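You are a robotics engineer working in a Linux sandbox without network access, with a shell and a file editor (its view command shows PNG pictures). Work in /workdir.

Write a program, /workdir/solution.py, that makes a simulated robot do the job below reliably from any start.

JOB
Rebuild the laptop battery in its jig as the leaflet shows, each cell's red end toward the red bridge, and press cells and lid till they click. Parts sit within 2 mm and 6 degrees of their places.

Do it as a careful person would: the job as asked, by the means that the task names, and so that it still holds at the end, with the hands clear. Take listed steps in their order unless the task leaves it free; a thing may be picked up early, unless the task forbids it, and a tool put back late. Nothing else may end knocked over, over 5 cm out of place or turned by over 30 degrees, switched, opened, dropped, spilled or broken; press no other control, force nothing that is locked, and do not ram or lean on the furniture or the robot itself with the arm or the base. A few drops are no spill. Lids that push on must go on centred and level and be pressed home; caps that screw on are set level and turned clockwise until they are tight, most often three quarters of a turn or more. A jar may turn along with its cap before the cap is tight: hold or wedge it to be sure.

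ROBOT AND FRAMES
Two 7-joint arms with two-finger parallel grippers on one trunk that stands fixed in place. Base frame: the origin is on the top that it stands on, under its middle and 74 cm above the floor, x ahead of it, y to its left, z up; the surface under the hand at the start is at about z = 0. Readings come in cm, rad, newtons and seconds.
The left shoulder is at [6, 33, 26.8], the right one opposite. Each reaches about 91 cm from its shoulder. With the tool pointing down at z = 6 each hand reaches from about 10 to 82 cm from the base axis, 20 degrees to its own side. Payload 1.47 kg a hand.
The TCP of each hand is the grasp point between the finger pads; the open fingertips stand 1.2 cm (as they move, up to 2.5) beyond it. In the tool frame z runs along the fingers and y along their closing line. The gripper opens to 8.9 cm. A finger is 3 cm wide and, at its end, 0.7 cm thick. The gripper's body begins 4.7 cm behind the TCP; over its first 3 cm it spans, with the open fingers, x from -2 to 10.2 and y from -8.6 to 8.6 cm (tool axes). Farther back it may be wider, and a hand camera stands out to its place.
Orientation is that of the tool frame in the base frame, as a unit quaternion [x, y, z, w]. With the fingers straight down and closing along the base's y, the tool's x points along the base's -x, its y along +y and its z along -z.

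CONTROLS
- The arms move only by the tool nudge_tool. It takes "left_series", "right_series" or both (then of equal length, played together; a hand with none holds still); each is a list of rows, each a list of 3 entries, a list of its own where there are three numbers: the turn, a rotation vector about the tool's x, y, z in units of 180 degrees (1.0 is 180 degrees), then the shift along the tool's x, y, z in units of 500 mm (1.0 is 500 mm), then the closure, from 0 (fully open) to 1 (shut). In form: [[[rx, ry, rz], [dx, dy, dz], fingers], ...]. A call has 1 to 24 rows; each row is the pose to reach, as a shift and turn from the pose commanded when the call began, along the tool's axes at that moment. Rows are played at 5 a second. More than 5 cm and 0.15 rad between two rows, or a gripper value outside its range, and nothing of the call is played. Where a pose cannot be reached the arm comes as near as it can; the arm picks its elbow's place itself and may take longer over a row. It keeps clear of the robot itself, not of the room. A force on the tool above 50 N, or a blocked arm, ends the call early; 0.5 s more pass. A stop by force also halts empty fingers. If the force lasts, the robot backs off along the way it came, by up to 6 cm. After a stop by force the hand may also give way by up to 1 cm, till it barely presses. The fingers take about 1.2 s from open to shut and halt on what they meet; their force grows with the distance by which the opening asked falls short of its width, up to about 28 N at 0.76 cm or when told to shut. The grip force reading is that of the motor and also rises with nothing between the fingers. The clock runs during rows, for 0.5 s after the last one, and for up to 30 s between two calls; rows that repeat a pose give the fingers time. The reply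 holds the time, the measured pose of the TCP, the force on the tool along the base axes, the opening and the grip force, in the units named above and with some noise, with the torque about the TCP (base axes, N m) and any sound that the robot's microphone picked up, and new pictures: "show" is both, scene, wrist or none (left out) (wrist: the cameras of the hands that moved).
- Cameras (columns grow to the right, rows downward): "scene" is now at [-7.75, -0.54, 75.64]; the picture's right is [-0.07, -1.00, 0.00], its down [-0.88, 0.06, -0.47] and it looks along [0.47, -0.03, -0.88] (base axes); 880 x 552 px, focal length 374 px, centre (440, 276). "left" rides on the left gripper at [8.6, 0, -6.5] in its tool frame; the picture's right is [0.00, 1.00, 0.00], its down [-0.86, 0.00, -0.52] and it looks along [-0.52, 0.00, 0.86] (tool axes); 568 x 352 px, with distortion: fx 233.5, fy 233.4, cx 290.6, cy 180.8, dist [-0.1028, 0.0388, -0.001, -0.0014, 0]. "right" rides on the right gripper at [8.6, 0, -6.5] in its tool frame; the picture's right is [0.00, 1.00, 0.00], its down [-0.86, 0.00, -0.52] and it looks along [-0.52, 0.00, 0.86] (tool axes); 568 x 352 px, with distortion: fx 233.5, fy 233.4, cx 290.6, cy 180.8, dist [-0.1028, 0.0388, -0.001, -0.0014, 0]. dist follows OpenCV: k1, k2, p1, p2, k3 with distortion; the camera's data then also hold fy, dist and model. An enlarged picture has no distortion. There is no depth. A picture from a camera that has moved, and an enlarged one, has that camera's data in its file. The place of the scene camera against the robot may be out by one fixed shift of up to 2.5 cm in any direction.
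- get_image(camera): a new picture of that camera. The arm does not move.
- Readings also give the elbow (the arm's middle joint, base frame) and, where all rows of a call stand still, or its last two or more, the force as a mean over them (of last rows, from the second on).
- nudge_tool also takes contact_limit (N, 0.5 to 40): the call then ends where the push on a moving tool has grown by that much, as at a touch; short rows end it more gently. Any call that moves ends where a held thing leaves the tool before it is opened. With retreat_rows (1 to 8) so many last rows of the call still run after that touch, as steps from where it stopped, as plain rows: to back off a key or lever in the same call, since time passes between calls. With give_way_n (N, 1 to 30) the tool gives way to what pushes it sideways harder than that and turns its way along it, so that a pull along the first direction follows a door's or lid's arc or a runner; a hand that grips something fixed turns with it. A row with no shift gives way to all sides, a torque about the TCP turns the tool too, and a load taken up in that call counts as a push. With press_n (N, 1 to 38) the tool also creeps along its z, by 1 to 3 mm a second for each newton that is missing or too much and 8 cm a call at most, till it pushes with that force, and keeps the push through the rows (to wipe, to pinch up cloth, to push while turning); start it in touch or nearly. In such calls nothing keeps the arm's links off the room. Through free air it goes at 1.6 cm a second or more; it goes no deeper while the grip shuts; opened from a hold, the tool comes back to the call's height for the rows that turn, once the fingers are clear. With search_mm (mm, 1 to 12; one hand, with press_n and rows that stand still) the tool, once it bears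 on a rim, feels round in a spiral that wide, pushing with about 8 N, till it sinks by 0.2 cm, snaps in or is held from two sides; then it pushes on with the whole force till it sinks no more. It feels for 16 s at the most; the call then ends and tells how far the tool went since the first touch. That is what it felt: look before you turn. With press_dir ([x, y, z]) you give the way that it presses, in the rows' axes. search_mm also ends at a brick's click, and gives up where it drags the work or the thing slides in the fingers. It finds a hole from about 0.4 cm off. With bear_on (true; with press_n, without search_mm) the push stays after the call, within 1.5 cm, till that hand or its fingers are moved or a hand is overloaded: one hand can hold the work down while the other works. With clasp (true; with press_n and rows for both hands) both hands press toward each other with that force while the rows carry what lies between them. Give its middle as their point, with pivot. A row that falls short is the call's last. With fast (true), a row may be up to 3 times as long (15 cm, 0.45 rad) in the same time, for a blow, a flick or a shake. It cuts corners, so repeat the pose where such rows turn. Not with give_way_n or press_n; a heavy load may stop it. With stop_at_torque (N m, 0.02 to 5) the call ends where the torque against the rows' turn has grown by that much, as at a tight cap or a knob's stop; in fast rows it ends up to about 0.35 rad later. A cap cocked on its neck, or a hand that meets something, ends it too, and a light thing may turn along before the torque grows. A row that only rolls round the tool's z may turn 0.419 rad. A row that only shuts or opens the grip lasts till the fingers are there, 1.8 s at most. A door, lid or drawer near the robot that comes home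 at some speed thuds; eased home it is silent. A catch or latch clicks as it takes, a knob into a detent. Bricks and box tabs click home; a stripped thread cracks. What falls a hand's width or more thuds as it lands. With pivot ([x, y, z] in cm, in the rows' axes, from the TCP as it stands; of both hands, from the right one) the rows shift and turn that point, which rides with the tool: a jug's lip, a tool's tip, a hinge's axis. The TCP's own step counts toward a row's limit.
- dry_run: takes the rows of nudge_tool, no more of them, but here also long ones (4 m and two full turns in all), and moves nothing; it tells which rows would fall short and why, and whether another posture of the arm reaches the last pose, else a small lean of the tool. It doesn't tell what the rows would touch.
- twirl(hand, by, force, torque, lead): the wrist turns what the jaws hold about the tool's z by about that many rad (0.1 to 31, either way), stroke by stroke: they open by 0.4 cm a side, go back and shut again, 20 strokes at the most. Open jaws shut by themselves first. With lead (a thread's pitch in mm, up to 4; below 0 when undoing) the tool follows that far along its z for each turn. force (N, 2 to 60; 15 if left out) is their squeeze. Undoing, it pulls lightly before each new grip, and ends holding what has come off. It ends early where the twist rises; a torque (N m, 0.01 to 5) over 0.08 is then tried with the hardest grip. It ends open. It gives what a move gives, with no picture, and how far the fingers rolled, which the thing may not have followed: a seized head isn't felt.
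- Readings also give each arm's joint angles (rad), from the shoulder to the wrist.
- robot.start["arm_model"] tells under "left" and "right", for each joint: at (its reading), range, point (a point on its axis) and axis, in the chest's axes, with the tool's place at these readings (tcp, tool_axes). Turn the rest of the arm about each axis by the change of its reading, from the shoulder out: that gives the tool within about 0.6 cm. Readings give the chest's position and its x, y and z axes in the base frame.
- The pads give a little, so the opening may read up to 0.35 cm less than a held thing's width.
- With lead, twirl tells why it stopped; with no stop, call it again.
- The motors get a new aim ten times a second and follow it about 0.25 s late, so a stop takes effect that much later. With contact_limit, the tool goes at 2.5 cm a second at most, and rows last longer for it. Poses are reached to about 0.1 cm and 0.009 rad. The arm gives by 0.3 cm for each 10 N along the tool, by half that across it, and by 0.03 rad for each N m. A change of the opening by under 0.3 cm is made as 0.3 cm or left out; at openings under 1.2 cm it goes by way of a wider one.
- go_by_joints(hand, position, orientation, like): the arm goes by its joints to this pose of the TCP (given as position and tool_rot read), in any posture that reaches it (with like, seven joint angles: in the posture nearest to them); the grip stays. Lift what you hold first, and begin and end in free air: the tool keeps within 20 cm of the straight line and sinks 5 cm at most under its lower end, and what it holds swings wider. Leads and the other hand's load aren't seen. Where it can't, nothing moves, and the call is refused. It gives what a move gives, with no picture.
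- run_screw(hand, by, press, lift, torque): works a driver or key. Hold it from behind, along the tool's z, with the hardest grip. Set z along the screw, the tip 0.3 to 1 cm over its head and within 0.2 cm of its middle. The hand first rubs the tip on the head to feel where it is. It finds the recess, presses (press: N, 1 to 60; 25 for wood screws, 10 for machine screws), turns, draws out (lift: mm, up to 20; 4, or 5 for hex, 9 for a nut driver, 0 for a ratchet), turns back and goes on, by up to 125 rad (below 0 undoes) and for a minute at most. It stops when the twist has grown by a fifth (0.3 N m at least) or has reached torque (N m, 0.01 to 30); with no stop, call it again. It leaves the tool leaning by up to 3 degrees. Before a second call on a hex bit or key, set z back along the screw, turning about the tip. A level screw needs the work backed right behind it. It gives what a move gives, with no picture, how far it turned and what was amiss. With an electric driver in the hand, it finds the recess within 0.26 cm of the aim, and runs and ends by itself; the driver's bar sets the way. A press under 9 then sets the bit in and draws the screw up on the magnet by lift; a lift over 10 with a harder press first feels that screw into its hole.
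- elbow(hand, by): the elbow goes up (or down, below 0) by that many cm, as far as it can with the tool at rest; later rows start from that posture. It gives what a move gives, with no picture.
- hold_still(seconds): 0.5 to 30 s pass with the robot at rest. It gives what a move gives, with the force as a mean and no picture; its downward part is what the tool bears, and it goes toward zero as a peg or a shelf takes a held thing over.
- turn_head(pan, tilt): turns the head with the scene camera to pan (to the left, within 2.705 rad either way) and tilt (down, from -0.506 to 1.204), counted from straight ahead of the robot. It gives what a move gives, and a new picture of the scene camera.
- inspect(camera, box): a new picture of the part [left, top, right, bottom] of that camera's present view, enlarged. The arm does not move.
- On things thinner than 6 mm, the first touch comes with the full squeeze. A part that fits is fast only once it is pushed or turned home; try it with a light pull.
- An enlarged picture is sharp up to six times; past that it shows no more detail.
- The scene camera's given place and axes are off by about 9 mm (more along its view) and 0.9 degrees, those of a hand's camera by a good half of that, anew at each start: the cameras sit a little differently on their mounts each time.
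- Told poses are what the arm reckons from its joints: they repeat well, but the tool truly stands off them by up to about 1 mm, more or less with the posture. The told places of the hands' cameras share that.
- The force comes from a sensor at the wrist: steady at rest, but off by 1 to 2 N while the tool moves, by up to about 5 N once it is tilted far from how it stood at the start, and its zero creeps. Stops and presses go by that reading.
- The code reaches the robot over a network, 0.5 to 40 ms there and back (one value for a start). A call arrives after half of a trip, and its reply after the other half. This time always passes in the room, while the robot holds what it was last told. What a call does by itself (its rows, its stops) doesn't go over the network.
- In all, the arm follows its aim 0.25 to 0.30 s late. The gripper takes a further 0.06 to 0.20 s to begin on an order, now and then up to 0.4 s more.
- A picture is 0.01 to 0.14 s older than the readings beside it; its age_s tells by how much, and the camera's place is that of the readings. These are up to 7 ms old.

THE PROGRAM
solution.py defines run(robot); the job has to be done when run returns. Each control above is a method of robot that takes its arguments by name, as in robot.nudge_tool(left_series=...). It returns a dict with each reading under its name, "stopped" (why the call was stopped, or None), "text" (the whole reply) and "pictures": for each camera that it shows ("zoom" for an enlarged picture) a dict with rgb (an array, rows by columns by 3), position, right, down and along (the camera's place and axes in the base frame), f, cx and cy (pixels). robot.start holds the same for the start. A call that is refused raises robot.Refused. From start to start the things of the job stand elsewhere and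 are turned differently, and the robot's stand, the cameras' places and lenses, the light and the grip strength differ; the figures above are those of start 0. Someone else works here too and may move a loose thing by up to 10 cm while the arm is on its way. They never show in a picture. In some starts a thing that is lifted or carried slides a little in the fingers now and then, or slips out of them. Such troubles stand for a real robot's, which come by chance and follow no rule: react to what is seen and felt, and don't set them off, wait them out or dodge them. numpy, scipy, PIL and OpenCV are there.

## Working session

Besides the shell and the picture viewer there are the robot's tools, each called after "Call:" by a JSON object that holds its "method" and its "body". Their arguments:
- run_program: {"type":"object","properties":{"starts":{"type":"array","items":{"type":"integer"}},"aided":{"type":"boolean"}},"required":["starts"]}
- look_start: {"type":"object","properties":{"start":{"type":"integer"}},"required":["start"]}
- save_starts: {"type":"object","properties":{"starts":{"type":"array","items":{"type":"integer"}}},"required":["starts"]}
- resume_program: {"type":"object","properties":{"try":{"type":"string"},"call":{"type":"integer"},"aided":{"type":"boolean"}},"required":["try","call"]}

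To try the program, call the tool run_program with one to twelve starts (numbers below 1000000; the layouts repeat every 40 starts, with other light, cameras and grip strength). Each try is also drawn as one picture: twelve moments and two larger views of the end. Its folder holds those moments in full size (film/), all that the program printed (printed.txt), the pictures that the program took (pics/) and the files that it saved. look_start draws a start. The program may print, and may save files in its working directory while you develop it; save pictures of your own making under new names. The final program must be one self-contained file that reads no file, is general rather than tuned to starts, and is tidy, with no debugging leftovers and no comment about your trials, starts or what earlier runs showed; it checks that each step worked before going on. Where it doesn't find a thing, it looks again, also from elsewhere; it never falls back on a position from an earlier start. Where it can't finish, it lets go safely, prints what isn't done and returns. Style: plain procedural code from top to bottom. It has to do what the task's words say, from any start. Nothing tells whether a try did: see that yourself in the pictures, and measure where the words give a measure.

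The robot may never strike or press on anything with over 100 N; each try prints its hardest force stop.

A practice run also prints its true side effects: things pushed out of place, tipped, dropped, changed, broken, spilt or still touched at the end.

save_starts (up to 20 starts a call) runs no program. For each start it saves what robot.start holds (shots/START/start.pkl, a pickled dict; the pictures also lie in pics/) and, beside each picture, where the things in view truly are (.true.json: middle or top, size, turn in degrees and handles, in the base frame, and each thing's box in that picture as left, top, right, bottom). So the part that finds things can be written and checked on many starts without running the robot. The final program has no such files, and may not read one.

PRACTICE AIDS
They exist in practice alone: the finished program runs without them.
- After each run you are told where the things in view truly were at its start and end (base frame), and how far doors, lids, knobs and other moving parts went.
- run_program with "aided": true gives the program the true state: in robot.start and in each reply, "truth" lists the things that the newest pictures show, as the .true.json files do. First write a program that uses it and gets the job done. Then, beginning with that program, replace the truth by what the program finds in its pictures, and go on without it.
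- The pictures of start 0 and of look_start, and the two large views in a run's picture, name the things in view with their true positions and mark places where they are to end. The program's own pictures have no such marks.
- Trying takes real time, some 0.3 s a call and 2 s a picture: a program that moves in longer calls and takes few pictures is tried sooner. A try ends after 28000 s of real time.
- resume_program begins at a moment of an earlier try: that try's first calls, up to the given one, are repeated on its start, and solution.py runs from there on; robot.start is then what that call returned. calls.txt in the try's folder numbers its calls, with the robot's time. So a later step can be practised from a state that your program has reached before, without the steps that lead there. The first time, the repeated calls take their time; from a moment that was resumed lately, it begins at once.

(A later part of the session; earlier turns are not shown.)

```bash
cd /workdir; cat src/e_look.py src/f_bench.py
```

```text
def camera_pose(picture):
    axes = np.array([picture['right'], picture['down'], picture['along']], float).T
    return frame(picture['position'], Rotation.from_matrix(axes).as_matrix())


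def fingers(pose, opening):
    """The fingers of a tool as a cover."""
    end = tip(opening)
    return [solid(put(pose, box(xs, side * (opening / 2 + np.array(ys)), zs))) for side in (1, -1)
            for xs, ys, zs in (((-1.5, 1.5), (.03, .75), (-3, end)), ((-1.5, 1.5), (.3, 1.6), (-5, end - 1.7)))]


def look(camera, points):
    """An enlarged picture that shows the points, with the camera's place corrected."""
    lens = now.lens[camera]
    carrier = now.head if camera == 'scene' else tool(camera)
    seen = put(inv(carrier @ now.mount[camera]), points)
    slopes = np.clip(seen[:, :2] / np.maximum(seen[:, 2:], .1), -1.3, 1.3)
    pixels = lens.centre + lens.f * slopes * (1 + lens.bulge * (slopes ** 2).sum(1, keepdims=True))
    low, high = np.clip([pixels.min(0), pixels.max(0)], 0, lens.size)
    half = lens.size / 2 * np.clip(((high - low) / lens.size).max(), 1 / 6, .99)
    middle = np.clip((low + high) / 2, half, lens.size - half)
    picture = call('inspect', camera=camera, box=[int(x) for x in np.r_[middle - half, middle + half]])['pictures']['zoom']
    carrier = frame(carrier[:3, 3], (camera_pose(picture) @ inv(lens.mount))[:3, :3])
    return Record(rgb=cv2.GaussianBlur(picture['rgb'].astype(np.float32), (0, 0), .7) * lens.balance,
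                  tool=carrier, pose=carrier @ now.mount[camera],
                  f=picture['f'], centre=np.array([picture['cx'], picture['cy']]) - .5,
                  covers=[] if camera == 'scene' else fingers(carrier, gap(camera)))


def aim(hand, target, distance, yaw, lean=0):
    """The tool pose from which the hand's camera looks at a target. With a lean of 31 it looks straight down."""
    attitude = turn('z', yaw) @ turn('y', lean) @ DOWN
    return shift(*(target - put(attitude @ now.mount[hand], (0, 0, distance)))) @ attitude


def overlook(hand, target, distance, across=None):
    """Brings the hand's camera over a target: straight above it, or off to one side along across.

    Tells whether the arm got there.
    """
    choices = []
    for lean, yaw in product((30, 5, -20), range(0, 360, 30)):
        pose = aim(hand, target, distance, yaw, lean)
        offset = put(pose, now.mount[hand][:3, 3])[:2] - target[:2]
        choices.append((pose, norm(offset) / 3 if across is None else abs(abs(offset @ across) - 10)))
    rise(hand)
    if gap(hand) < OPEN - .5:
        grip(hand, OPEN)
    arrived = succeeds(travel, hand, choices[easiest(hand, choices)[0]][0])
    if not arrived:
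        now.setbacks.append((hand, target))
    return arrived


def ground(view, pixels, height):
    """Where the lines of sight through pixels meet a level plane."""
    rays = np.c_[(pixels - view.centre) / view.f, np.ones(len(pixels))] @ view.pose[:3, :3].T
    return view.pose[:3, 3] + rays * (height - view.pose[2, 3]) / np.minimum(rays[:, 2:], -.01)


def level(pose):
    return shift(*pose[:3, 3]) @ turn('z', heading(pose[:3, 0]))


def patches(view, colour, corners):
    """Where on the bench a picture shows patches of about the colour and size of a piece."""
    shown, found = likeness(view.rgb, colour), []
    for least in (.85, .5):
        _, _, stats, centres = cv2.connectedComponentsWithStats((shown > least).astype(np.uint8))
        places = ground(view, centres[1:], 1.7)
        grains = put(inv(view.pose), places)[:, 2] / view.f
        sizes = np.hypot(stats[1:, 2], stats[1:, 3]) * grains / norm(np.ptp(corners, axis=0))
        areas = stats[1:, 4] * grains ** 2 / np.ptp(corners, axis=0).max()
        likely = (sizes > .5) & (sizes < 1.8) & (areas > .12) & (abs(places[:, :2] - (30, 0)) < (40, 68)).all(1)
        found += [place for place in places[likely] if all(norm(place - other) > .5 for other in found)]
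    return found


def loose_shape(part, pose):
    """A bridge that stands upright has its foot in a holder."""
    return part.shape + [HOLDER] * int(part in BRIDGES and pose[2, 2] > .8)


def first_guesses(view, part, place, rest):
    """The turn about the vertical that best covers the colours at a place, and the opposite turn."""
    yaws = np.array([turn('z', yaw) for yaw in range(0, 360, 4)])
    guesses = shift(*place) @ yaws @ turn('y', rest) @ shift(*-part.shape[0][1].mean(0))
    seen, score = inv(view.pose) @ guesses, 0
    for colour, corners in part.shape:
        if colour != 'plain':
            probes = np.vstack([corners.mean(0) + (corners - corners.mean(0)) * (a, b, .3) for a, b in ((.8, .3), (.3, .8))])
            pixels = project(view, probes @ seen[:, :3, :3].transpose(0, 2, 1) + seen[:, None, :3, 3])
            score = score + likeness(sample(view, pixels), colour).mean(1)
    best = (score + np.roll(score, 1) + np.roll(score, -1)).argmax()
    return guesses[[best, best - len(yaws) // 2]]


def chamfer_contrast(views, pose):
    """How much the shade changes where a bridge that lies flat in this pose has its chamfer."""
    bands = np.array([box([.2 * np.sign(pose[2, 0])], np.linspace(-1, 1, 15), np.linspace(*zs, 3)) for zs in ((.35, .5), (.68, .76))])
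    shades = [np.log(sample(view, project(view, put(inv(view.pose) @ pose, bands))).mean(1) + 6) for view in views]
    return sum(norm(face - chamfer) for face, chamfer in shades)


def match(views, part, place):
    """Tries all the ways that a part may lie where the first picture shows a patch of it. Gives the best and its share."""
    fits, reaches = [], (1, 1, .6, .4, .25, .15, .1)
    higher = place + 1.6 * unit(views[0].pose[:3, 3] - place)
    for rest, start in product(part.rests, (place, higher)[:len(views)]):
        for guess in first_guesses(views[0], part, start, rest):
            pose, share = fit(views, loose_shape(part, guess), guess, part.slack, reaches)
            fits.append((pose, share if norm(between(guess, pose)[3:]) < 1 else 0))
    if part in BRIDGES:
        guess = first_guesses(views[0], part, place, 0)[0]
        guess[2, 3] = 1.55
        pose, share = fit(views, loose_shape(part, guess), guess, (1, 1, .003, .001, .001, .3), reaches)
        if share > max(other for _, other in fits) - .15:
            return pose, share
    pose, share = max(fits, key=lambda pair: pair[1])
    if part in BRIDGES and abs(pose[2, 0]) > .6:
        pose = max(pose, pose @ turn('x', 180), key=lambda way: chamfer_contrast(views, way))
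    return pose, share


def spot(view, part):
    """Where a picture shows such a part: its pose, its share and the place of its patch, the surest first."""
    found = [(*match([view], part, place), place) for place in patches(view, *part.shape[0])]
    return sorted(found, key=lambda sighting: -sighting[1])


def refine(part, pose, views):
    """Sharpens a part's pose with one more picture, which has to bear it out."""
    pose, _ = fit(views, loose_shape(part, pose), pose, (.1, .1, .1, .005, .005, .005), (.4, .25, .15, .1, .1))
    if not confirms(views[-1], part, pose):
        raise Trouble(f'the {part.name} is not where it was seen')
    return pose


def confirms(view, part, pose):
    return fit([view], loose_shape(part, pose), pose, [.03] * 3 + [.005] * 3, [.3])[1] > .4

# ---------------------------------------------------------------- getting to know the bench

BENCH = box((0, 80), (-65, 70), [0])
ELBOW_ROOM = 49  # a wall cannot be nearer than the left arm's own width


def begin(robot):
    now.robot, now.readings = robot, dict(robot.start)
    now.done, now.places, now.holding, now.clicked = [], {part.name: [] for part, _ in STEPS}, None, False
    now.jigs, now.setbacks = {}, []
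    now.closure = {hand: float(np.clip(1 - gap(hand) / OPEN, 0, 1)) for hand in SIDE}
    now.aimed = {hand: tool(hand) for hand in SIDE}
    now.load = {hand: 0 for hand in SIDE}
    now.head = camera_pose(robot.start['pictures']['scene'])
    now.lens, now.mount = {}, {}
    for camera in ('scene', *SIDE):
        picture = robot.start['pictures'][camera]
        now.mount[camera] = inv(now.head if camera == 'scene' else tool(camera)) @ camera_pose(picture)
        now.lens[camera] = Record(mount=now.mount[camera].copy(), f=picture['f'], bulge=.8 * picture.get('dist', [0])[0],
                                  centre=np.array([picture['cx'], picture['cy']]), balance=np.ones(3, np.float32),
                                  size=np.array(picture['rgb'].shape[1::-1]))
    rgb = robot.start['pictures']['scene']['rgb']
    balance_colours('scene', rgb[(rgb[..., 1] > 150) & (rgb.max(2) < 245)])


def measure_room(view, margin):
    """The walls stand at the mat's edges, and the leaflet where the mat is hidden short of its far edge."""
    mat = cv2.morphologyEx((likeness(view.rgb, 'mat') > .5).astype(np.uint8), cv2.MORPH_OPEN, np.ones((5, 5)))
    _, labels, stats, _ = cv2.connectedComponentsWithStats(mat)
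    x, y, _ = ground(view, np.argwhere((mat > 0) & (stats[labels, 4] > mat.sum() / 30))[:, ::-1], 0).T
    now.wall, now.back = max(np.percentile(y, 99.9) - margin, ELBOW_ROOM), np.percentile(x, 99.9) - margin
    strips = np.arange(y.min(), y.max() - 1)
    ends = np.array([x[abs(y - strip) < .7].max(initial=0) for strip in strips])
    feet = np.arange(now.back - 35, now.back - 8, .25)
    foot = np.median(ends[abs(ends - feet[(abs(ends - feet[:, None]) < 1.2).sum(1).argmax()]) < 1.2])
    covered = strips[cv2.medianBlur((abs(ends - foot) < 1.8).astype(np.uint8), 13).ravel() > 0]
    covered = covered[abs(covered - np.median(covered)) < 26]
    now.leaflet = (foot - margin, covered.min() - margin, covered.max() + margin)


def balance_colours(camera, greys):
    """Takes the colour cast out of a camera's pictures, given pixels that are truly grey or white."""
    now.lens[camera].balance *= np.median((greys[:, 1:2] + 1.) / (greys + 1.), 0)


def plate_pixels(view, jig):
    plate = put(inv(view.pose) @ jig, box(np.linspace(-13, 13, 27), (-4.4, 4.4), [1.4]))
    rgb = sample(view, project(view, plate)[None])[0]
    return rgb[np.argsort(rgb[:, 1])[10:35]]


def covers(jig):
    """The shell's walls and the parts in it, which hide some of what lies behind them."""
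    fitted = [put(seat, corners) for part, seat in now.done for colour, corners in part.shape if colour != 'plain']
    return [solid(put(jig, corners), -.02) for corners in WALLS + fitted]


def sight_jig(camera, area):
    """Finds the jig by the clamps at its ends; the marks in the shell tell which way round it is."""
    view = look(camera, area)
    guesses = [shift(*(a + b)[:2] / 2, 0) @ turn('z', heading(a - b))
               for a, b in permutations(patches(view, *CLAMPS[-1]), 2) if abs(norm(a - b) - 26.1) < 1.8]
    fits = [fit([view], JIG.shape, guess, (2, 2, 2, 1e-4, 1e-4, .1), (1, .6, .4, .25, .15, .1), covers(guess))
            for guess in guesses if not now.done or guess[:3, 0] @ now.jig[:3, 0] > 0]
    pose, share = max(fits, key=lambda pair: pair[1], default=(None, 0))
    if share < .3:
        raise Trouble(f'the {camera} camera does not see the jig')
    return view, pose


def calibrate(hand):
    """Finds the jig, and how the camera sits on the hand, from views with the hand turned and shifted."""
    views = []
    for along, yaw, distance in ((0, 180, 30), (-7, 180, 22), (7, 180, 22), (0, 90, 26), (0, 0, 24)):
        choices = [(aim(hand, put(now.jig, (along, 0, 1.6)), distance, (yaw + swing) * SIDE[hand], lean), abs(swing) / 5 + lean / 3)
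                   for swing, lean in product((0, -30, 30), (0, 15))]
        travel(hand, choices[easiest(hand, choices)[0]][0])
        if views:
            views.append(look(hand, put(now.jig, bounds(JIG, 1.5))))
        else:
            view, pose = sight_jig(hand, put(now.jig, bounds(JIG, 6)))
            balance_colours(hand, plate_pixels(view, pose))
            views, now.jig = [view], level(pose)
    mount = now.mount[hand].copy()
    for reaches in ((1.5, 1, 1, .6, .4), (.4, .25, .15, .1, .1)):
        guess = shift(0, 0, -now.jig[2, 3]) @ level(now.jig)
        now.jig, share = fit(views, JIG.shape, guess, (2, 2, .002, 1e-4, 1e-4, .1), reaches, covers(guess), mount)
    if share < .5:
        raise Trouble(f'the {hand} camera could not be calibrated')
    now.mount[hand], now.jigs[hand] = mount, now.jig
    park(hand)


def calibrate_head():
    view, seen = sight_jig('scene', put(now.jig, bounds(JIG, 5)))
    balance_colours('scene', plate_pixels(view, seen))
    now.mount['scene'] = inv(now.head) @ now.jig @ inv(level(seen)) @ view.pose


def find_jig():
    """Looks for the jig with the head camera and, failing that, with the hands' cameras from high above."""
    for camera in now.lens:
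        park_both()
        if camera in SIDE:
            overlook(camera, np.array([30, 5 * SIDE[camera], 0]), 42)
        with suppress(Trouble):
            return level(sight_jig(camera, box((8, 52), (-38, 32), [0]))[1])
    raise Trouble('the jig is not to be seen')


def check_jig():
    """Takes up the jig's new place if it has been moved."""
    seen = find_jig()
    if norm(between(now.jig, seen) * (1, 1, 0, 0, 0, 15)) > .7:
        now.jig = shift(0, 0, -seen[2, 3]) @ seen
        now.jigs = dict.fromkeys(SIDE, now.jig)


def get_bearings():
    """Finds the room and the jig, and brings the three cameras into agreement."""
    measure_room(look('scene', BENCH), 3)
    now.jig = find_jig()
    for hand in SIDE:
        calibrate(hand)
    succeeds(calibrate_head)
    measure_room(look('scene', BENCH), .3)


# ---------------------------------------------------------------- finding a part

def is_loose(part, pose, view):
    """Whether what a picture shows at a pose lies on the bench, and is not a part that is already fitted."""
    (x, y, z), (foot, right, left), eye = pose[:3, 3], now.leaflet, view.pose[:3, 3]
    on_bench = y < now.wall and x < (foot + 1 if right < y < left else now.back) and -1.5 < z < 7
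    seats = [put(now.jig, seat[:3, 3]) for kind, seat in now.done if kind is part]
    return on_bench and all(norm(np.cross(unit(pose[:3, 3] - eye), seat - eye)) > 1.2 for seat in seats)


def loose_ones(part, view, least):
    return [(pose, share, patch) for pose, share, patch in spot(view, part)
            if share > least and is_loose(part, pose, view) and confirms(view, part, pose)]


def survey(parts):
    """Notes where the head camera sees each kind of part."""
    park_both()
    views = [look('scene', box(xs, ys, [0])) for xs in ((2, 36), (27, 62)) for ys in ((-56, 4), (-4, 56))]
    for part in parts:
        places = now.places[part.name] = []
        for pose, _, _ in sorted((one for view in views for one in loose_ones(part, view, .3)), key=lambda one: -one[1]):
            if all(norm(pose[:2, 3] - place[:2]) > 1.5 for place in places):
                places.append(np.r_[pose[:2, 3], 1.5])


def places_to_look(part):
    """First where the part was seen, then where the head camera sees it now, then all over the mat."""
    for fresh in (False, True):
        if fresh:
            survey({kind.name: kind for kind, _ in STEPS[len(now.done):]}.values())
        while now.places[part.name]:
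            yield now.places[part.name].pop(0)
    start = (20, 40, 0) if part is CELL else (35, -20, 0)
    yield from sorted(box((17, 33, 47), np.arange(now.wall - 12, -50, -17), [1.5]), key=lambda place: norm(place - start))


def setbacks(hand, place):
    """How often a hand has failed to get at a place."""
    return sum(other == hand and norm(where[:2] - place[:2]) < 2 for other, where in now.setbacks)


def hand_for(place):
    """The hand that can point down on a place most easily, whichever way it has to be turned."""
    def effort(hand):
        poses = [shift(*place[:2], 5) @ turn('z', yaw) @ DOWN for yaw in range(0, 360, 45)]
        costs = np.reshape([best_posture(hand, pose, 3, low=True, alone=True)[1] for pose in poses], (2, -1))
        return np.minimum(costs.min(0), 20).mean() + norm(place[:2] - (6, 33 * SIDE[hand])) / 12 + 10 * setbacks(hand, place)
    return min(SIDE, key=effort)


def sight_loose(part, place):
    """Looks for a part at a place, from above and from the side. Gives the hand that looked, the pose and the pictures."""
    distance, margin = (30, 14) if part is LID else (23, 6)
    for _ in range(4):
        hand = hand_for(place)
        park(OTHER[hand])
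        if not overlook(hand, place, distance):
            continue
        for extent in (margin, 15):
            view = look(hand, place + box((-extent, extent), (-extent, extent), [0]))
            seen = loose_ones(part, view, .5)
            if seen:
                break
        else:
            return None
        pose, _, patch = min(seen, key=lambda one: norm(one[0][:2, 3] - place[:2]) - 8 * one[1])
        place, last = np.r_[pose[:2, 3], 1.5], place
        length = pose[:2, np.ptp(bounds(part), axis=0).argmax()]
        if norm(place - last) < 3.5 and overlook(hand, place, distance, unit(length[::-1] * (1, -1))):
            views = [view, look(hand, put(pose, bounds(part, 2)))]
            pose, _ = match(views, part, patch)
            if all(confirms(view, part, pose) for view in views):
                return hand, pose, views
    return None


def find(part):
    for place in places_to_look(part):
        sighting = sight_loose(part, place)
        if sighting:
            return sighting
    raise Trouble(f'no {part.name} is to be seen')
```

```bash
cd /workdir; cat src/g_take.py src/h_seat.py
```

```text
# ---------------------------------------------------------------- picking up

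def lean_of(pose):
    return np.degrees(np.arccos(np.clip(-pose[2, 2], -1, 1)))


def opening_for(grip_faces):
    return max(grip_faces.width + (.7 if grip_faces.width < 4 else 1.1), 1.4)


def bite(grip_faces, held):
    """How long a stretch of face lies between the pads, and how deep, when the part has this pose in the tool."""
    x, _, z = put(held, grip_faces.points).T
    depths = tip(grip_faces.width) - z
    under = (abs(x) < 1.4) & (depths > .12)
    return (np.hypot(np.ptp(x[under]), np.ptp(z[under])), depths[under].max()) if under.any() else (0, 0)


def soles(grip_faces):
    """Points on the ends of the open fingers, counted from the middle between them."""
    half = opening_for(grip_faces) / 2
    return box(np.linspace(-1.6, 1.6, 11), np.outer((-1, 1), half + np.array([0, .35, .7])).ravel(), [0])


def clutter(view, points):
    """How strong the edges are that a picture from above shows at these points."""
    logs = np.log(view.rgb + 10)
    strength = np.hypot(cv2.Sobel(logs, -1, 1, 0), cv2.Sobel(logs, -1, 0, 1)).max(2) * view.f / 1600
    return sample(Record(rgb=np.minimum(strength, .3)), project(view, put(inv(view.pose), points)))


def holds(part, pose, view):
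    """The ways to take a part: straight, deep and in the middle if it can be, and clear of what lies beside it."""
    floor = min(put(pose, corners)[:, 2].min() for _, corners in part.shape)
    pitches = [turn('y', angle) @ DOWN @ turn('z', flip) for angle in range(0, 360, 15) for flip in (0, 180)]
    found = []
    for pair, twin, pitch in product(part.grips, part.twins if part is CELL else part.twins[:1], pitches):
        attitude = pair.axes @ pitch
        lean, turned = lean_of(pose @ twin @ attitude), lean_of(attitude)
        if lean > 62 or (turned > 46 if pair.final else turned > 1 if part is CELL else turned < 80):
            continue
        for aside in (0, .55, -.55, 1.1, -1.1, 1.65, -1.65):
            tips = attitude @ shift(aside, 0, 0)
            room = put(pose @ twin @ tips, soles(pair))[:, 2].min() - floor - (.2 if pair.final else .05)
            depth = room / np.cos(np.radians(lean))
            depth = min(depth, (put(tips, soles(pair))[:, 2].min() - pair.lowest) / np.cos(np.radians(turned)) if pair.final else .6)
            held = inv(tips @ shift(0, 0, depth - tip(pair.width)))
            length, deep = bite(pair, held)
            if length > .45:
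                cost = (lean / 25) ** 2 + ((turned / 20) ** 2 if pair.final else 3) + .4 * abs(aside) + 2 / length + .3 / deep
                found.append(Record(cost=cost, faces=pair, twin=twin, held=held, target=pose @ twin @ inv(held),
                                    soles=put(pose @ twin @ tips @ shift(0, 0, depth), soles(pair))))
    for hold, edges_under in zip(found, clutter(view, np.array([hold.soles for hold in found]).reshape(-1, 66, 3))):
        hold.cost += 40 * edges_under.mean()
    return found


def risk(hold, blocks):
    """What a hold costs for going where fingers have met something. A block is points and the odds of each."""
    total = 0
    for points, odds in blocks:
        apart = hold.soles[:, None] - points
        under = ((norm(apart[..., :2], axis=2) < .45) & (apart[..., 2] < 0)).any(0)
        total -= 3 * np.log(1.02 - odds @ under)
    return total


def seat_pose(hand, part, held, seat):
    """Which of its like turns the held part is to have in its seat, and what that costs the arm."""
    twins = [twin for twin in part.twins if lean_of(now.jig @ seat @ twin @ inv(held)) < 50]
    poses = [shift(0, 0, .5) @ now.jig @ seat @ twin @ inv(held) for twin in twins]
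    if not twins:
        return None, np.inf
    index, cost = easiest(hand, [(pose, lean_of(pose) / 2 if part is CELL else 0) for pose in poses], low=True)
    return twins[index], cost


def choose_hold(hand, part, pose, view, blocks):
    """The best hold that the arm can reach and lift from. If that is far from the best there is, the other hand gets a turn."""
    ways, best = holds(part, pose, view), Record(cost=np.inf)
    for hold in ways:
        hold.cost += risk(hold, blocks)
    ways.sort(key=lambda hold: hold.cost)
    bearable = (ways[0].cost if ways else 0) + 7 + 20 * setbacks(hand, pose[:3, 3])
    for hold in ways:
        if hold.cost > min(best.cost, bearable):
            break
        opening = opening_for(hold.faces)
        hold.posture, effort = best_posture(hand, hold.target, opening, low=True)
        hold.cost += effort / 2
        if hold.cost < best.cost and best_posture(hand, hold.target @ shift(0, 0, -6.5), opening, like=hold.posture)[1] < 5:
            hold.cost += 6 * crowding(hand, hold.posture, shift(0, 0, 6) @ hold.target @ shift(0, 0, -3), opening)
            best = min(best, hold, key=lambda hold: hold.cost)
    if best.cost > bearable:
        now.setbacks.append((hand, pose[:3, 3]))
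        raise Trouble(f'the {hand} hand has no good way to take the {part.name}')
    return best


def has_hold(hand, grip_faces):
    return max(grip_faces.width - .4, grip_faces.width / 2) < gap(hand) < grip_faces.width + .25


def close_in(hand, part, pose, views, hold):
    """Stands over a hold, looks again and gives the part's pose from all the pictures."""
    grip(hand, opening_for(hold.faces))
    travel(hand, hold.target @ shift(0, 0, -6.5), like=hold.posture)
    return refine(part, pose, views + [look(hand, put(pose, bounds(part, 1)))])


def reach_in(hand, pose, hold):
    """Goes down on a hold. Tells whether the fingers got deep enough."""
    target = pose @ hold.twin @ inv(hold.held)
    move(hand, target @ shift(0, 0, -3.5), contact_limit=5)
    if move(hand, target, stride=.2, contact_limit=3)['stopped']:
        move(hand, now.aimed[hand] @ shift(0, 0, tip(gap(hand)) - tip(hold.faces.width) - .05))
    return bite(hold.faces, inv(tool(hand)) @ pose @ hold.twin)[0] > min(.6 * bite(hold.faces, hold.held)[0], 1)


def grasp(hand, part, pose, hold):
    """Shuts the fingers on a part and gives the record of what is then held."""
    holding = Record(hand=hand, part=part, faces=hold.faces, held=inv(tool(hand)) @ pose @ hold.twin,
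                     attitude=frame(axes=tool(hand)[:3, :3]))
    grip(hand, 0)
    if not has_hold(hand, hold.faces):
        grip(hand, opening_for(hold.faces))
        move(hand, now.aimed[hand] @ shift(0, 0, -6.5))
        raise Trouble(f'the fingers missed the {part.name}')
    now.load[hand] = 11 if part is LID else 0
    return holding


def pick_up(part, hand, pose, views):
    """Lifts a part. Where the fingers meet something, it tries another hold."""
    now.places[part.name].append(np.r_[pose[:2, 3], 1.5])
    blocks = []
    for _ in range(10):
        hold = choose_hold(hand, part, pose, views[0], blocks)
        pose = close_in(hand, part, pose, views, hold)
        if reach_in(hand, pose, hold):
            now.holding = grasp(hand, part, pose, hold)
            now.places[part.name].pop()
            carry(move, shift(0, 0, 2) @ now.aimed[hand], stride=.5)
            carry(move, shift(0, 0, 3) @ now.aimed[hand] @ shift(0, 0, -3))
            return
        points = put(tool(hand) @ shift(0, 0, tip(hold.faces.width)), soles(hold.faces))
        odds = clutter(views[0], points[None])[0] + .01
        blocks.append((points, odds / odds.sum()))
        move(hand, hold.target @ shift(0, 0, -6.5))
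    now.setbacks.append((hand, pose[:3, 3]))
    raise Trouble(f'the fingers cannot get at the {part.name}')


def carry(motion, pose, **options):
    """Moves the hand that holds the part, and makes sure that the part is still there."""
    hand, part = now.holding.hand, now.holding.part
    try:
        return motion(hand, pose, **options)
    finally:
        if not has_hold(hand, now.holding.faces):
            now.places[part.name].insert(0, np.r_[tool(hand)[:2, 3], 1.5])
            raise Trouble(f'the {part.name} slipped out')


def let_go():
    hand = now.holding.hand
    grip(hand, opening_for(now.holding.faces))
    now.holding, now.load[hand] = None, 0


def hand_over():
    """Shows a part that is held by its ends to the other hand, which takes it as the jig needs it."""
    giver, part, held = now.holding.hand, now.holding.part, now.holding.held
    taker, pair = OTHER[giver], part.grips[0]
    grip(taker, opening_for(pair))
    taken = [inv(pair.axes @ DOWN @ turn('z', flip) @ shift(0, 0, -pair.lowest - tip(pair.width))) for flip in (0, 180)]
    poses = [shift(33, 0, 18) @ turn('z', yaw) @ turn('y', tilt) for yaw in range(0, 360, 30) for tilt in range(-90, 91, 30)]
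    poses = [pose for pose in poses if lean_of(pose @ inv(held)) < 105 and (pose @ inv(held))[1, 2] * SIDE[giver] < 0]
    costs = [easiest(taker, [(pose @ inv(way) @ shift(0, 0, -3), lean_of(pose @ inv(way)) / 30) for way in taken]) for pose in poses]
    index, _ = easiest(giver, [(pose @ inv(held), cost) for pose, (_, cost) in zip(poses, costs)])
    pose, way = poses[index], taken[costs[index][0]]
    carry(travel, pose @ inv(held))
    views = [look(giver, put(pose, bounds(part, 1)))]
    hold = Record(faces=pair, twin=np.eye(4), held=way, target=pose @ inv(way), posture=None)
    pose = close_in(taker, part, pose, views, hold)
    if not reach_in(taker, pose, hold):
        move(taker, now.aimed[taker] @ shift(0, 0, -6.5))
        raise Trouble(f'the other hand cannot get at the {part.name}')
    holding = grasp(taker, part, pose, hold)
    let_go()
    now.holding = holding
    move(giver, now.aimed[giver] @ shift(0, 0, -8))
    park(giver)


def carry_to_bare_mat():
    """Takes what is held to where the head camera sees nothing on the mat, tilted as it was found."""
    hand, part = now.holding.hand, now.holding.part
    rise(hand)
    park(OTHER[hand])
    view, choices = look('scene', BENCH), []
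    for x, y, yaw in product((0, 7, -7), (11, -10.5), range(0, 360, 30)):
        pose = shift(*put(now.jig, (x, y, 11))) @ turn('z', yaw) @ now.holding.attitude
        under = put(pose @ now.holding.held, bounds(part, 2) * np.linspace(0, 1, 8)[:, None, None]).reshape(-1, 3) * (1, 1, 0)
        bare = likeness(sample(view, project(view, put(inv(view.pose), under))[None]), 'mat').mean()
        choices.append((pose, 50 * (1 - bare)))
    carry(travel, choices[easiest(hand, choices)[0]][0])


def put_down():
    """Lowers what is still held until it touches, and opens the hand."""
    hand, part = now.holding.hand, now.holding.part
    if has_hold(hand, now.holding.faces) and (succeeds(carry_to_bare_mat) or has_hold(hand, now.holding.faces)):
        lowest = min(put(now.aimed[hand] @ now.holding.held, corners)[:, 2].min() for _, corners in part.shape)
        if not move(hand, shift(0, 0, 1.5 - lowest) @ now.aimed[hand], contact_limit=4)['stopped']:
            move(hand, shift(0, 0, -2.2) @ now.aimed[hand], stride=.12, contact_limit=2)
        now.places[part.name].insert(0, np.r_[tool(hand)[:2, 3], 1.5])
    let_go()
    rise(hand)


def fetch(part, hand, pose, views):
    """Gets hold of a part in a way in which it can be put in. A cell is first laid out in the open if need be."""
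    now.clicked, now.presses = False, 0
    pick_up(part, hand, pose, views)
    if part is CELL and not now.holding.faces.final:
        put_down()
        pick_up(part, *find(part))
    elif not now.holding.faces.final:
        hand_over()
    if not now.holding.faces.final:
        raise Trouble(f'the {part.name} is not held as the jig needs it')

# ---------------------------------------------------------------- putting in

def watch(hand, part, seat):
    """Brings a hand's camera to where it sees a seat from the end of the jig."""
    swing = 30 if part in (CELL, LID) else 0
    choices = [(aim(hand, put(now.jig @ seat, (0, 0, 1)), 44, SIDE[hand] * (270 - swing - extra), lean), extra / 10 + (lean + 25) / 5)
               for lean, extra in product((-25, -15), (0, 15, 30))]
    grip(hand, OPEN)
    travel(hand, choices[easiest(hand, choices)[0]][0])
    now.watching = True


def look_from_both(hand, part, seat):
    """Pictures of a seat from the working hand and from the other, brought into agreement on the jig's marks."""
    reach = 15 if part in (CELL, LID) else 9
    area = put(now.jig, box(np.clip(seat[0, 3] + np.array([-reach, reach]), -14, 14), (-4.2, 4.2), (1.5, 5)))
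    views = [look(hand, area), look(OTHER[hand], area)]
    views[1].covers += views[0].covers
    place = tool(hand) @ now.holding.held if now.holding else now.jig @ seat
    in_the_way = covers(now.jig) + [solid(put(place, bounds(part, .1)))]
    (own, own_share), (other, other_share) = [
        fit([view], JIG.shape, level(now.jig), (.3, .3, .1, .004, .004, .02), covers=in_the_way) for view in views]
    if other_share < .3:
        raise Trouble('the jig is not where it was')
    if own_share > .3:
        now.jig = now.jigs[hand] = own
    views[1].pose = now.jig @ inv(other) @ views[1].pose
    return views


def shape_at_jig(part):
    """The lid's grey does not stand out against the jig."""
    return [piece for piece in part.shape if piece[0] != 'grey']


def sight_held(seat):
    """Measures how the part sits in the fingers, where it may have slid or turned."""
    part, held = now.holding.part, now.holding.held
    views = look_from_both(now.holding.hand, part, seat)
    closing = abs(held[1, :3]) > .7
    slack = np.minimum(np.r_[np.where(closing, .2, 1), np.where(closing, .3, .01)], np.multiply(part.slack, 3))
    middle, best, best_share = shift(*held[:3, 3]), None, .3
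    for x, z, angle in sorted(product((0, -.8, .8), (0, .7), (0, -12, 12)), key=np.count_nonzero):
        guess = views[0].tool @ shift(x, 0, z) @ middle @ turn('y', angle) @ inv(middle) @ held
        pose, share = fit(views, shape_at_jig(part), guess, slack)
        if share > best_share + .03:
            best, best_share = pose, share
        if best_share > .7:
            break
    if best is None:
        raise Trouble(f'the {part.name} cannot be made out in the fingers')
    now.holding.held = inv(views[0].tool) @ best


def insert(seat):
    """Lowers the held part into its seat and lets it go there. If it catches on something, it tries a little aside."""
    hand, part = now.holding.hand, now.holding.part
    now.jig = now.jigs[hand]
    twin, cost = seat_pose(hand, part, now.holding.held, seat)
    if cost == np.inf:
        raise Trouble(f'the {part.name} cannot be put in as it is held')

    def over_seat(height, x=0, y=0):
        return shift(0, 0, height) @ now.jig @ shift(x, y, 0) @ seat @ twin @ inv(now.holding.held)

    rise(hand)
    carry(travel, over_seat(7))
    watch(OTHER[hand], part, seat)
    carry(move, over_seat(part.hover + .3), contact_limit=4)
    for x, y in ((0, 0), (0, 0), (0, .08), (0, -.08), (.08, 0), (-.08, 0), (0, .15), (0, -.15)):
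        sight_held(seat)
        if norm(between(tool(hand), over_seat(part.hover + .3)) * (1, 1, .5, 10, 10, 10)) > .7:
            carry(move, over_seat(part.hover + .3), contact_limit=4)
            sight_held(seat)
        carry(move, over_seat(part.hover - .2, x, y), contact_limit=5)
        carry(move, over_seat(-.2, x, y), stride=.12, contact_limit=5)
        if put(inv(now.jig @ seat) @ tool(hand), now.holding.held[:3, 3])[2] < part.drop:
            let_go()
            move(hand, now.aimed[hand] @ shift(0, 0, -5.5))
            return hand
        carry(move, over_seat(part.hover + .3))
    raise Trouble(f'the {part.name} does not go in')


def sight_seated(hand, part, seat):
    """The pose of a part in or on its seat. It counts as off the seat only if that explains the pictures better."""
    views = look_from_both(hand, part, seat)
    shape, home, in_the_way = shape_at_jig(part), now.jig @ seat, covers(now.jig)
    pose, share = fit(views, shape, home, np.minimum(part.slack, .02), (.25, .15, .1, .1), in_the_way)
    for height in (0, .8):
        other, other_share = fit(views, shape, shift(0, 0, height) @ home, part.slack, (1, 1, .6, .4, .25, .15, .1), in_the_way)
        if other_share > share + .15:
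            pose, share = other, other_share
    if share < .5:
        raise Trouble(f'the {part.name} cannot be made out in its seat')
    return pose


def verdict(part, seat, pose):
    """Whether a part in this pose is 'home', in its seat but still to be 'pressed', or 'out'."""
    moved = min((put(inv(now.jig @ seat) @ pose @ twin, bounds(part)) - bounds(part) for twin in part.twins), key=norm)
    aside, above = norm(moved[:, :2], axis=1).max(), moved[:, 2].max()
    if aside < .4 and above < .17 + .08 * now.presses and (now.clicked or now.presses == 2 or not part.clicks):
        return 'home'
    return 'pressed' if aside < .6 and above < 1.3 and now.presses < 2 else 'out'


def press(hand, part, seat):
    """Pushes the part home with the shut fingertips, no harder than its click needs."""
    grip(hand, .05)
    attitudes = [turn('z', yaw) @ DOWN @ shift(0, 0, -tip(0)) for yaw in ((0, 180) if part in (CELL, LID) else (90, 270))]
    overs = [now.jig @ seat @ shift(0, 0, 8) @ attitude for attitude in attitudes]
    if now.watching:
        index = np.argmin([norm(between(tool(hand), over)[3:]) for over in overs])
    else:
        index, _ = easiest(hand, [(over, 0) for over in overs])
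        travel(hand, overs[index])
        watch(OTHER[hand], part, seat)
    for place in part.presses:
        pose = now.jig @ seat @ shift(*place) @ attitudes[index]
        move(hand, shift(0, 0, 2.5) @ pose)
        move(hand, shift(0, 0, -.5) @ pose, stride=.25, contact_limit=3)
        for force in (8, 15, 22, 29, 37) if part.clicks else (8,):
            move(hand, now.aimed[hand], rest=4, press_n=force)
            if now.clicked:
                break
        move(hand, shift(0, 0, 2.5) @ pose)
    move(hand, shift(0, 0, 5) @ pose)
    now.presses += 1


def fit_part(part, seat):
    """One try at a step of the leaflet. After an earlier try the part may already lie in its seat."""
    hand, pose, views = find(part)
    if verdict(part, seat, pose) == 'out':
        fetch(part, hand, pose, views)
        hand = insert(seat)
        pose = sight_seated(hand, part, seat)
    while verdict(part, seat, pose) == 'pressed':
        press(hand, part, seat)
        pose = sight_seated(hand, part, seat)
    if verdict(part, seat, pose) == 'out':
        raise Trouble(f'the {part.name} is not home')


# ---------------------------------------------------------------- the job

def do_step(part, seat):
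    """Tries a step until it has worked. Between tries the hands are emptied and the jig is found anew."""
    now.clicked, now.presses = False, 0
    for _ in range(8):
        if succeeds(fit_part, part, seat):
            return True
        if now.holding:
            put_down()
        succeeds(check_jig)
        now.places[part.name].insert(0, np.r_[put(now.jig, seat[:3, 3])[:2], 1.5])
    return False


def run(robot):
    begin(robot)
    if any(succeeds(get_bearings) for _ in range(3)):
        work()


def work():
    for part, seat in STEPS[len(now.done):]:
        if not do_step(part, seat):
            break
        now.done.append((part, seat))
    succeeds(park_both)
    if len(now.done) < len(STEPS):
        print('Not fitted:', ', '.join(part.name for part, _ in STEPS[len(now.done):]))
```

```bash
cd /workdir; cat dev/b.sh dev/build.sh; ls dev; cat dev/trace.py dev/debug.py 2>/dev/null
```

```text
#!/bin/bash
# b.sh [checkpoint]: traced build
cd /workdir; cat src/*.py dev/debug.py dev/trace.py > solution.py; echo "RESUME='$1'" >> solution.py; python3 -m py_compile solution.py && python3 -m pyflakes solution.py 2>/dev/null | grep -v redefinition | head
#!/bin/bash
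# build.sh [experiment file]
cd /workdir; cat src/*.py > solution.py
if [ -n "$1" ]; then cat dev/debug.py "$@" >> solution.py; fi
python3 -m py_compile solution.py
b.sh
ba.py
base.py
build.sh
cal3.pkl
cal4.pkl
carve.py
debug.py
kin.py
ksim.py
lg.py
m2.py
m3.py
m4.pkl
meas.py
mont.py
off.py
sub.py
t1.py
t10.py
t11.py
t12.py
t13.py
t14.py
t15.py
t16.py
t17.py
t18.py
t19.py
t2.py
t20.py
t21.py
t22.py
t23.py
t3.py
t4.py
t5.py
t6.py
t7.py
t8.py
t9.py
trace.py
v.py
x1.py
x2.py
x3.py
x4.py
x5.py
xlib.py
zm.py

LIMIT, MAXT, DBG.troubles, DBG.out = 1500, 12, [], open('trace.txt', 'w')
_print = print
def print(*a, file=None): _print(*a, file=DBG.out, flush=True)
def wrap(name, after=None, before=None):
    f = globals()[name]
    def g(*a, **k):
        if before: before(*a, **k)
        t = time.process_time()
        r = f(*a, **k)
        if after: after(r, *a, **k)
        if time.process_time() - t > 8 and name not in ('fit_part', 'get_bearings', 'pick_up', 'insert'): say(name, 'cpu', round(time.process_time() - t, 1))
        return r
    g.__name__ = name
    globals()[name] = g
def say(*a): print(f'#{DBG.n} t={now.readings.get("clock", 0):.0f}', *a)
def r2(x): return np.round(x, 2)
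_fit = fit
def fit(views, shape, guess, slack, *a, **k):
    r = _fit(views, shape, guess, slack, *a, **k)
    DBG.fits.append((views, shape, r[0], r[1], k.get('covers', a[1] if len(a) > 1 else ()))); del DBG.fits[:-40]
    return r
def showlast(tag, i=-1):
    v, sh, p, s, c = DBG.fits[i]; show(tag, v, sh, p, c); return round(float(s), 2)
def shares(fs): return [round(float(f[3]), 2) for f in fs]
_call2 = call
def call(control, **a):
    if DBG.n > LIMIT: raise SystemExit('call limit')
    r = _call2(control, **a)
    for line in r['text'].splitlines():
        if line.startswith('heard'): say(line, a.get('press_n', ''))
    if r.get('stopped') and not (a.get('contact_limit') and 'left the tool' not in r['stopped']): say('STOP', control, r['stopped'][:150])
    return r
_Trouble = Trouble
class Trouble(_Trouble):
    def __init__(self, m):
        super().__init__(m); say('TROUBLE', m); DBG.troubles.append(f'{DBG.n}:{m}')
        if len(DBG.troubles) > MAXT: raise SystemExit('too many troubles')
wrap('measure_room', lambda r, *a: say('room', r2([now.wall, now.back, *now.leaflet])))
wrap('calibrate', lambda r, hand: say('cal', hand, r2(six(now.jig)), r2(dif(now.lens[hand].mount, now.mount[hand])), showlast('cal'), r2(now.lens[hand].balance)))
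wrap('get_bearings', lambda r: checkpoint('0'))
wrap('check_jig', lambda r: say('check jig', r2(six(now.jig))))
wrap('survey', lambda r, parts: say('survey', ' '.join(k + ':' + ''.join('(%.0f,%.0f)' % tuple(p[:2]) for p in v) for k, v in now.places.items())))
def _spot(r, view, part):
    if view.covers:
        im = None
        for p, s, _ in r: im = draw(view, loose_shape(part, p), p, im=im)
        if im is None: im = np.clip(view.rgb, 0, 255).astype(np.uint8)
        cv2.imwrite(f'fit_{DBG.n:04d}_spot.jpg', im[..., ::-1]); say('spot', part.name, [round(float(x[1]), 2) for x in r])
        keep('spot', views=[view], part=part.name, r=r)
wrap('spot', _spot)
def _match(r, views, part, place):
    if len(views) > 1:
        show('match', views, loose_shape(part, r[0]), r[0]); say('match', part.name, r2(six(r[0])), r2(r[1])); keep('match', views=views, part=part.name, place=place, pose=r[0])
wrap('match', _match)
wrap('choose_hold', lambda h, hand, part, pose, *a: say('hold', hand, f'cost {h.cost:.1f} final {h.faces.final} width {h.faces.width} lean {lean_of(h.target):.0f} bite {r2(bite(h.faces, h.held))} held', r2(six(h.held))))
_refine = refine
def refine(part, pose, views):
    try: return _refine(part, pose, views)
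    finally:
        v, sh, p, s, c = DBG.fits[-2]
        show('close', views, sh, p, c); say('refine', r2(dif(pose, p)), shares(DBG.fits[-2:]))
        keep('close', views=views, part=part.name, pose=p, guess=pose)
wrap('reach_in', lambda r, hand, pose, hold: say('reach', r, r2(dif(hold.held, inv(tool(hand)) @ pose @ hold.twin))))
wrap('grasp', lambda r, hand, *a: say('grasp gap', gap(hand)))
_both = look_from_both
def look_from_both(hand, part, seat):
    try: DBG.views = _both(hand, part, seat); return DBG.views
    finally:
        say('  jig', r2(six(now.jig)), shares(DBG.fits[-2:]), r2(dif(now.jig, DBG.fits[-1][2])))
        for i in (-2, -1): showlast(f'jig{i + 2}', i)
        DBG.fits.clear()
_held = sight_held
def sight_held(seat):
    h = now.holding; h0 = h.held.copy(); DBG.views = None
    try: _held(seat)
    finally:
        if DBG.views:
            show('held', DBG.views, shape_at_jig(h.part), DBG.views[0].tool @ h.held)
            say('  held moved', r2(dif(frame(h0[:3, 3]), frame(h.held[:3, 3]) @ frame(axes=h.held[:3, :3] @ h0[:3, :3].T))), shares(DBG.fits))
            keep('held', views=DBG.views, part=h.part.name, held0=h0, held=h.held, jig=now.jig, seat=seat)
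_seated = sight_seated
def sight_seated(hand, part, seat):
    r, DBG.views = now.jig @ seat, None
    try: r = _seated(hand, part, seat); return r
    finally:
        if DBG.views:
            show('mis', DBG.views, shape_at_jig(part), r, covers(now.jig))
            say('  seated', r2(dif(now.jig @ seat, r)), shares(DBG.fits), verdict(part, seat, r)); keep('mis', views=DBG.views, part=part.name, jig=now.jig, seat=seat)
wrap('let_go', None, lambda: say('  let go at', r2(six(inv(now.jig) @ tool(now.holding.hand) @ now.holding.held))))
wrap('press', None, lambda *a: say('  press'))
wrap('hand_over', None, lambda *a: say('hand over'))
wrap('put_down', None, lambda *a: say('put down'))
wrap('do_step', None, lambda part, seat: (checkpoint(f'{len(now.done)}_{DBG.n}'), say('STEP', len(now.done), part.name)))
_run = run
def run(robot):
    try:
        if RESUME:
            restore(robot, RESUME); work()
        else: _run(robot)
    except BaseException: _print(traceback.format_exc()[-700:])
    say('END'); _print('done', len(now.done), 'calls', DBG.n, '; '.join(DBG.troubles)[:500])

# ================= development wrapper (not in the final program) =================
import pickle, time, traceback, os, json
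np.set_printoptions(precision=3, suppress=True, linewidth=170)
DBG = Record(n=0, fits=[], log=open('calls.log', 'w'))
def six(T): return np.r_[T[:3,3],Rotation.from_matrix(T[:3,:3]).as_euler('ZYX',degrees=True)]
def dif(A, B): d = between(A, B); return np.r_[d[:3], np.degrees(d[3:])]
_call = call
def call(control, **a):
    DBG.n += 1
    try: r = _call(control, **a)
    except Exception as e:
        DBG.n -= 1; print(f'#{DBG.n} {control} REFUSED {e}', joints(a.get('hand','left')), np.array(a.get('like',0))); raise
    DBG.log.write(f'#{DBG.n} {control} { {k: (v if "series" not in k else np.r_[v[-1][0], np.array(v[-1][1]) * 50, v[-1][2]]) for k, v in a.items()} }\n{r["text"]}\n'); DBG.log.flush()
    return r
def checkpoint(name):
    pickle.dump((DBG.n, {k: v for k, v in vars(now).items() if k not in ('robot', 'readings')}), open(f'cp_{name}.pkl', 'wb'))
    print(f'== checkpoint {name} at call {DBG.n}')
def restore(robot, path):
    DBG.n, d = pickle.load(open(path, 'rb')); vars(now).update(d); now.robot, now.readings = robot, dict(robot.start); now.done = STEPS[:len(now.done)]
def draw(view,shape,pose,covers=(),reach=.1,gain=1.3,im=None):
    if im is None: im=(255*(np.clip(view.rgb,0,255)/255)**(1/gain)).astype(np.uint8)
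    P,N,ok=edges(view,shape,pose,reach,list(covers)+[solid(c,-.03)@inv(pose) for _,c in shape])
    m=(P*N).sum(1)
    for p,o,e,z in zip(project(view,P),ok,m,P[:,2]):
        c=(255,0,255) if not o else (0,255,255) if abs(e)<max(.06,1.2*z/view.f) else (255,255,0)
        cv2.circle(im,tuple((p*16).astype(int)),18,c,-1,cv2.LINE_AA,4)
    return im
def show(tag, views, shape, pose, covers=()):
    for k, v in enumerate(views):
        cv2.imwrite(f'fit_{DBG.n:04d}_{tag}_{k}.jpg', draw(v, shape, pose, covers)[..., ::-1])
def keep(tag, **d):
    d = {k: ([Record(**{**vars(x), 'rgb': x.rgb.astype(np.uint8)}) for x in v] if k == 'views' else v) for k, v in d.items()}
    pickle.dump(d, open(f'keep_{DBG.n:04d}_{tag}.pkl', 'wb'))
```

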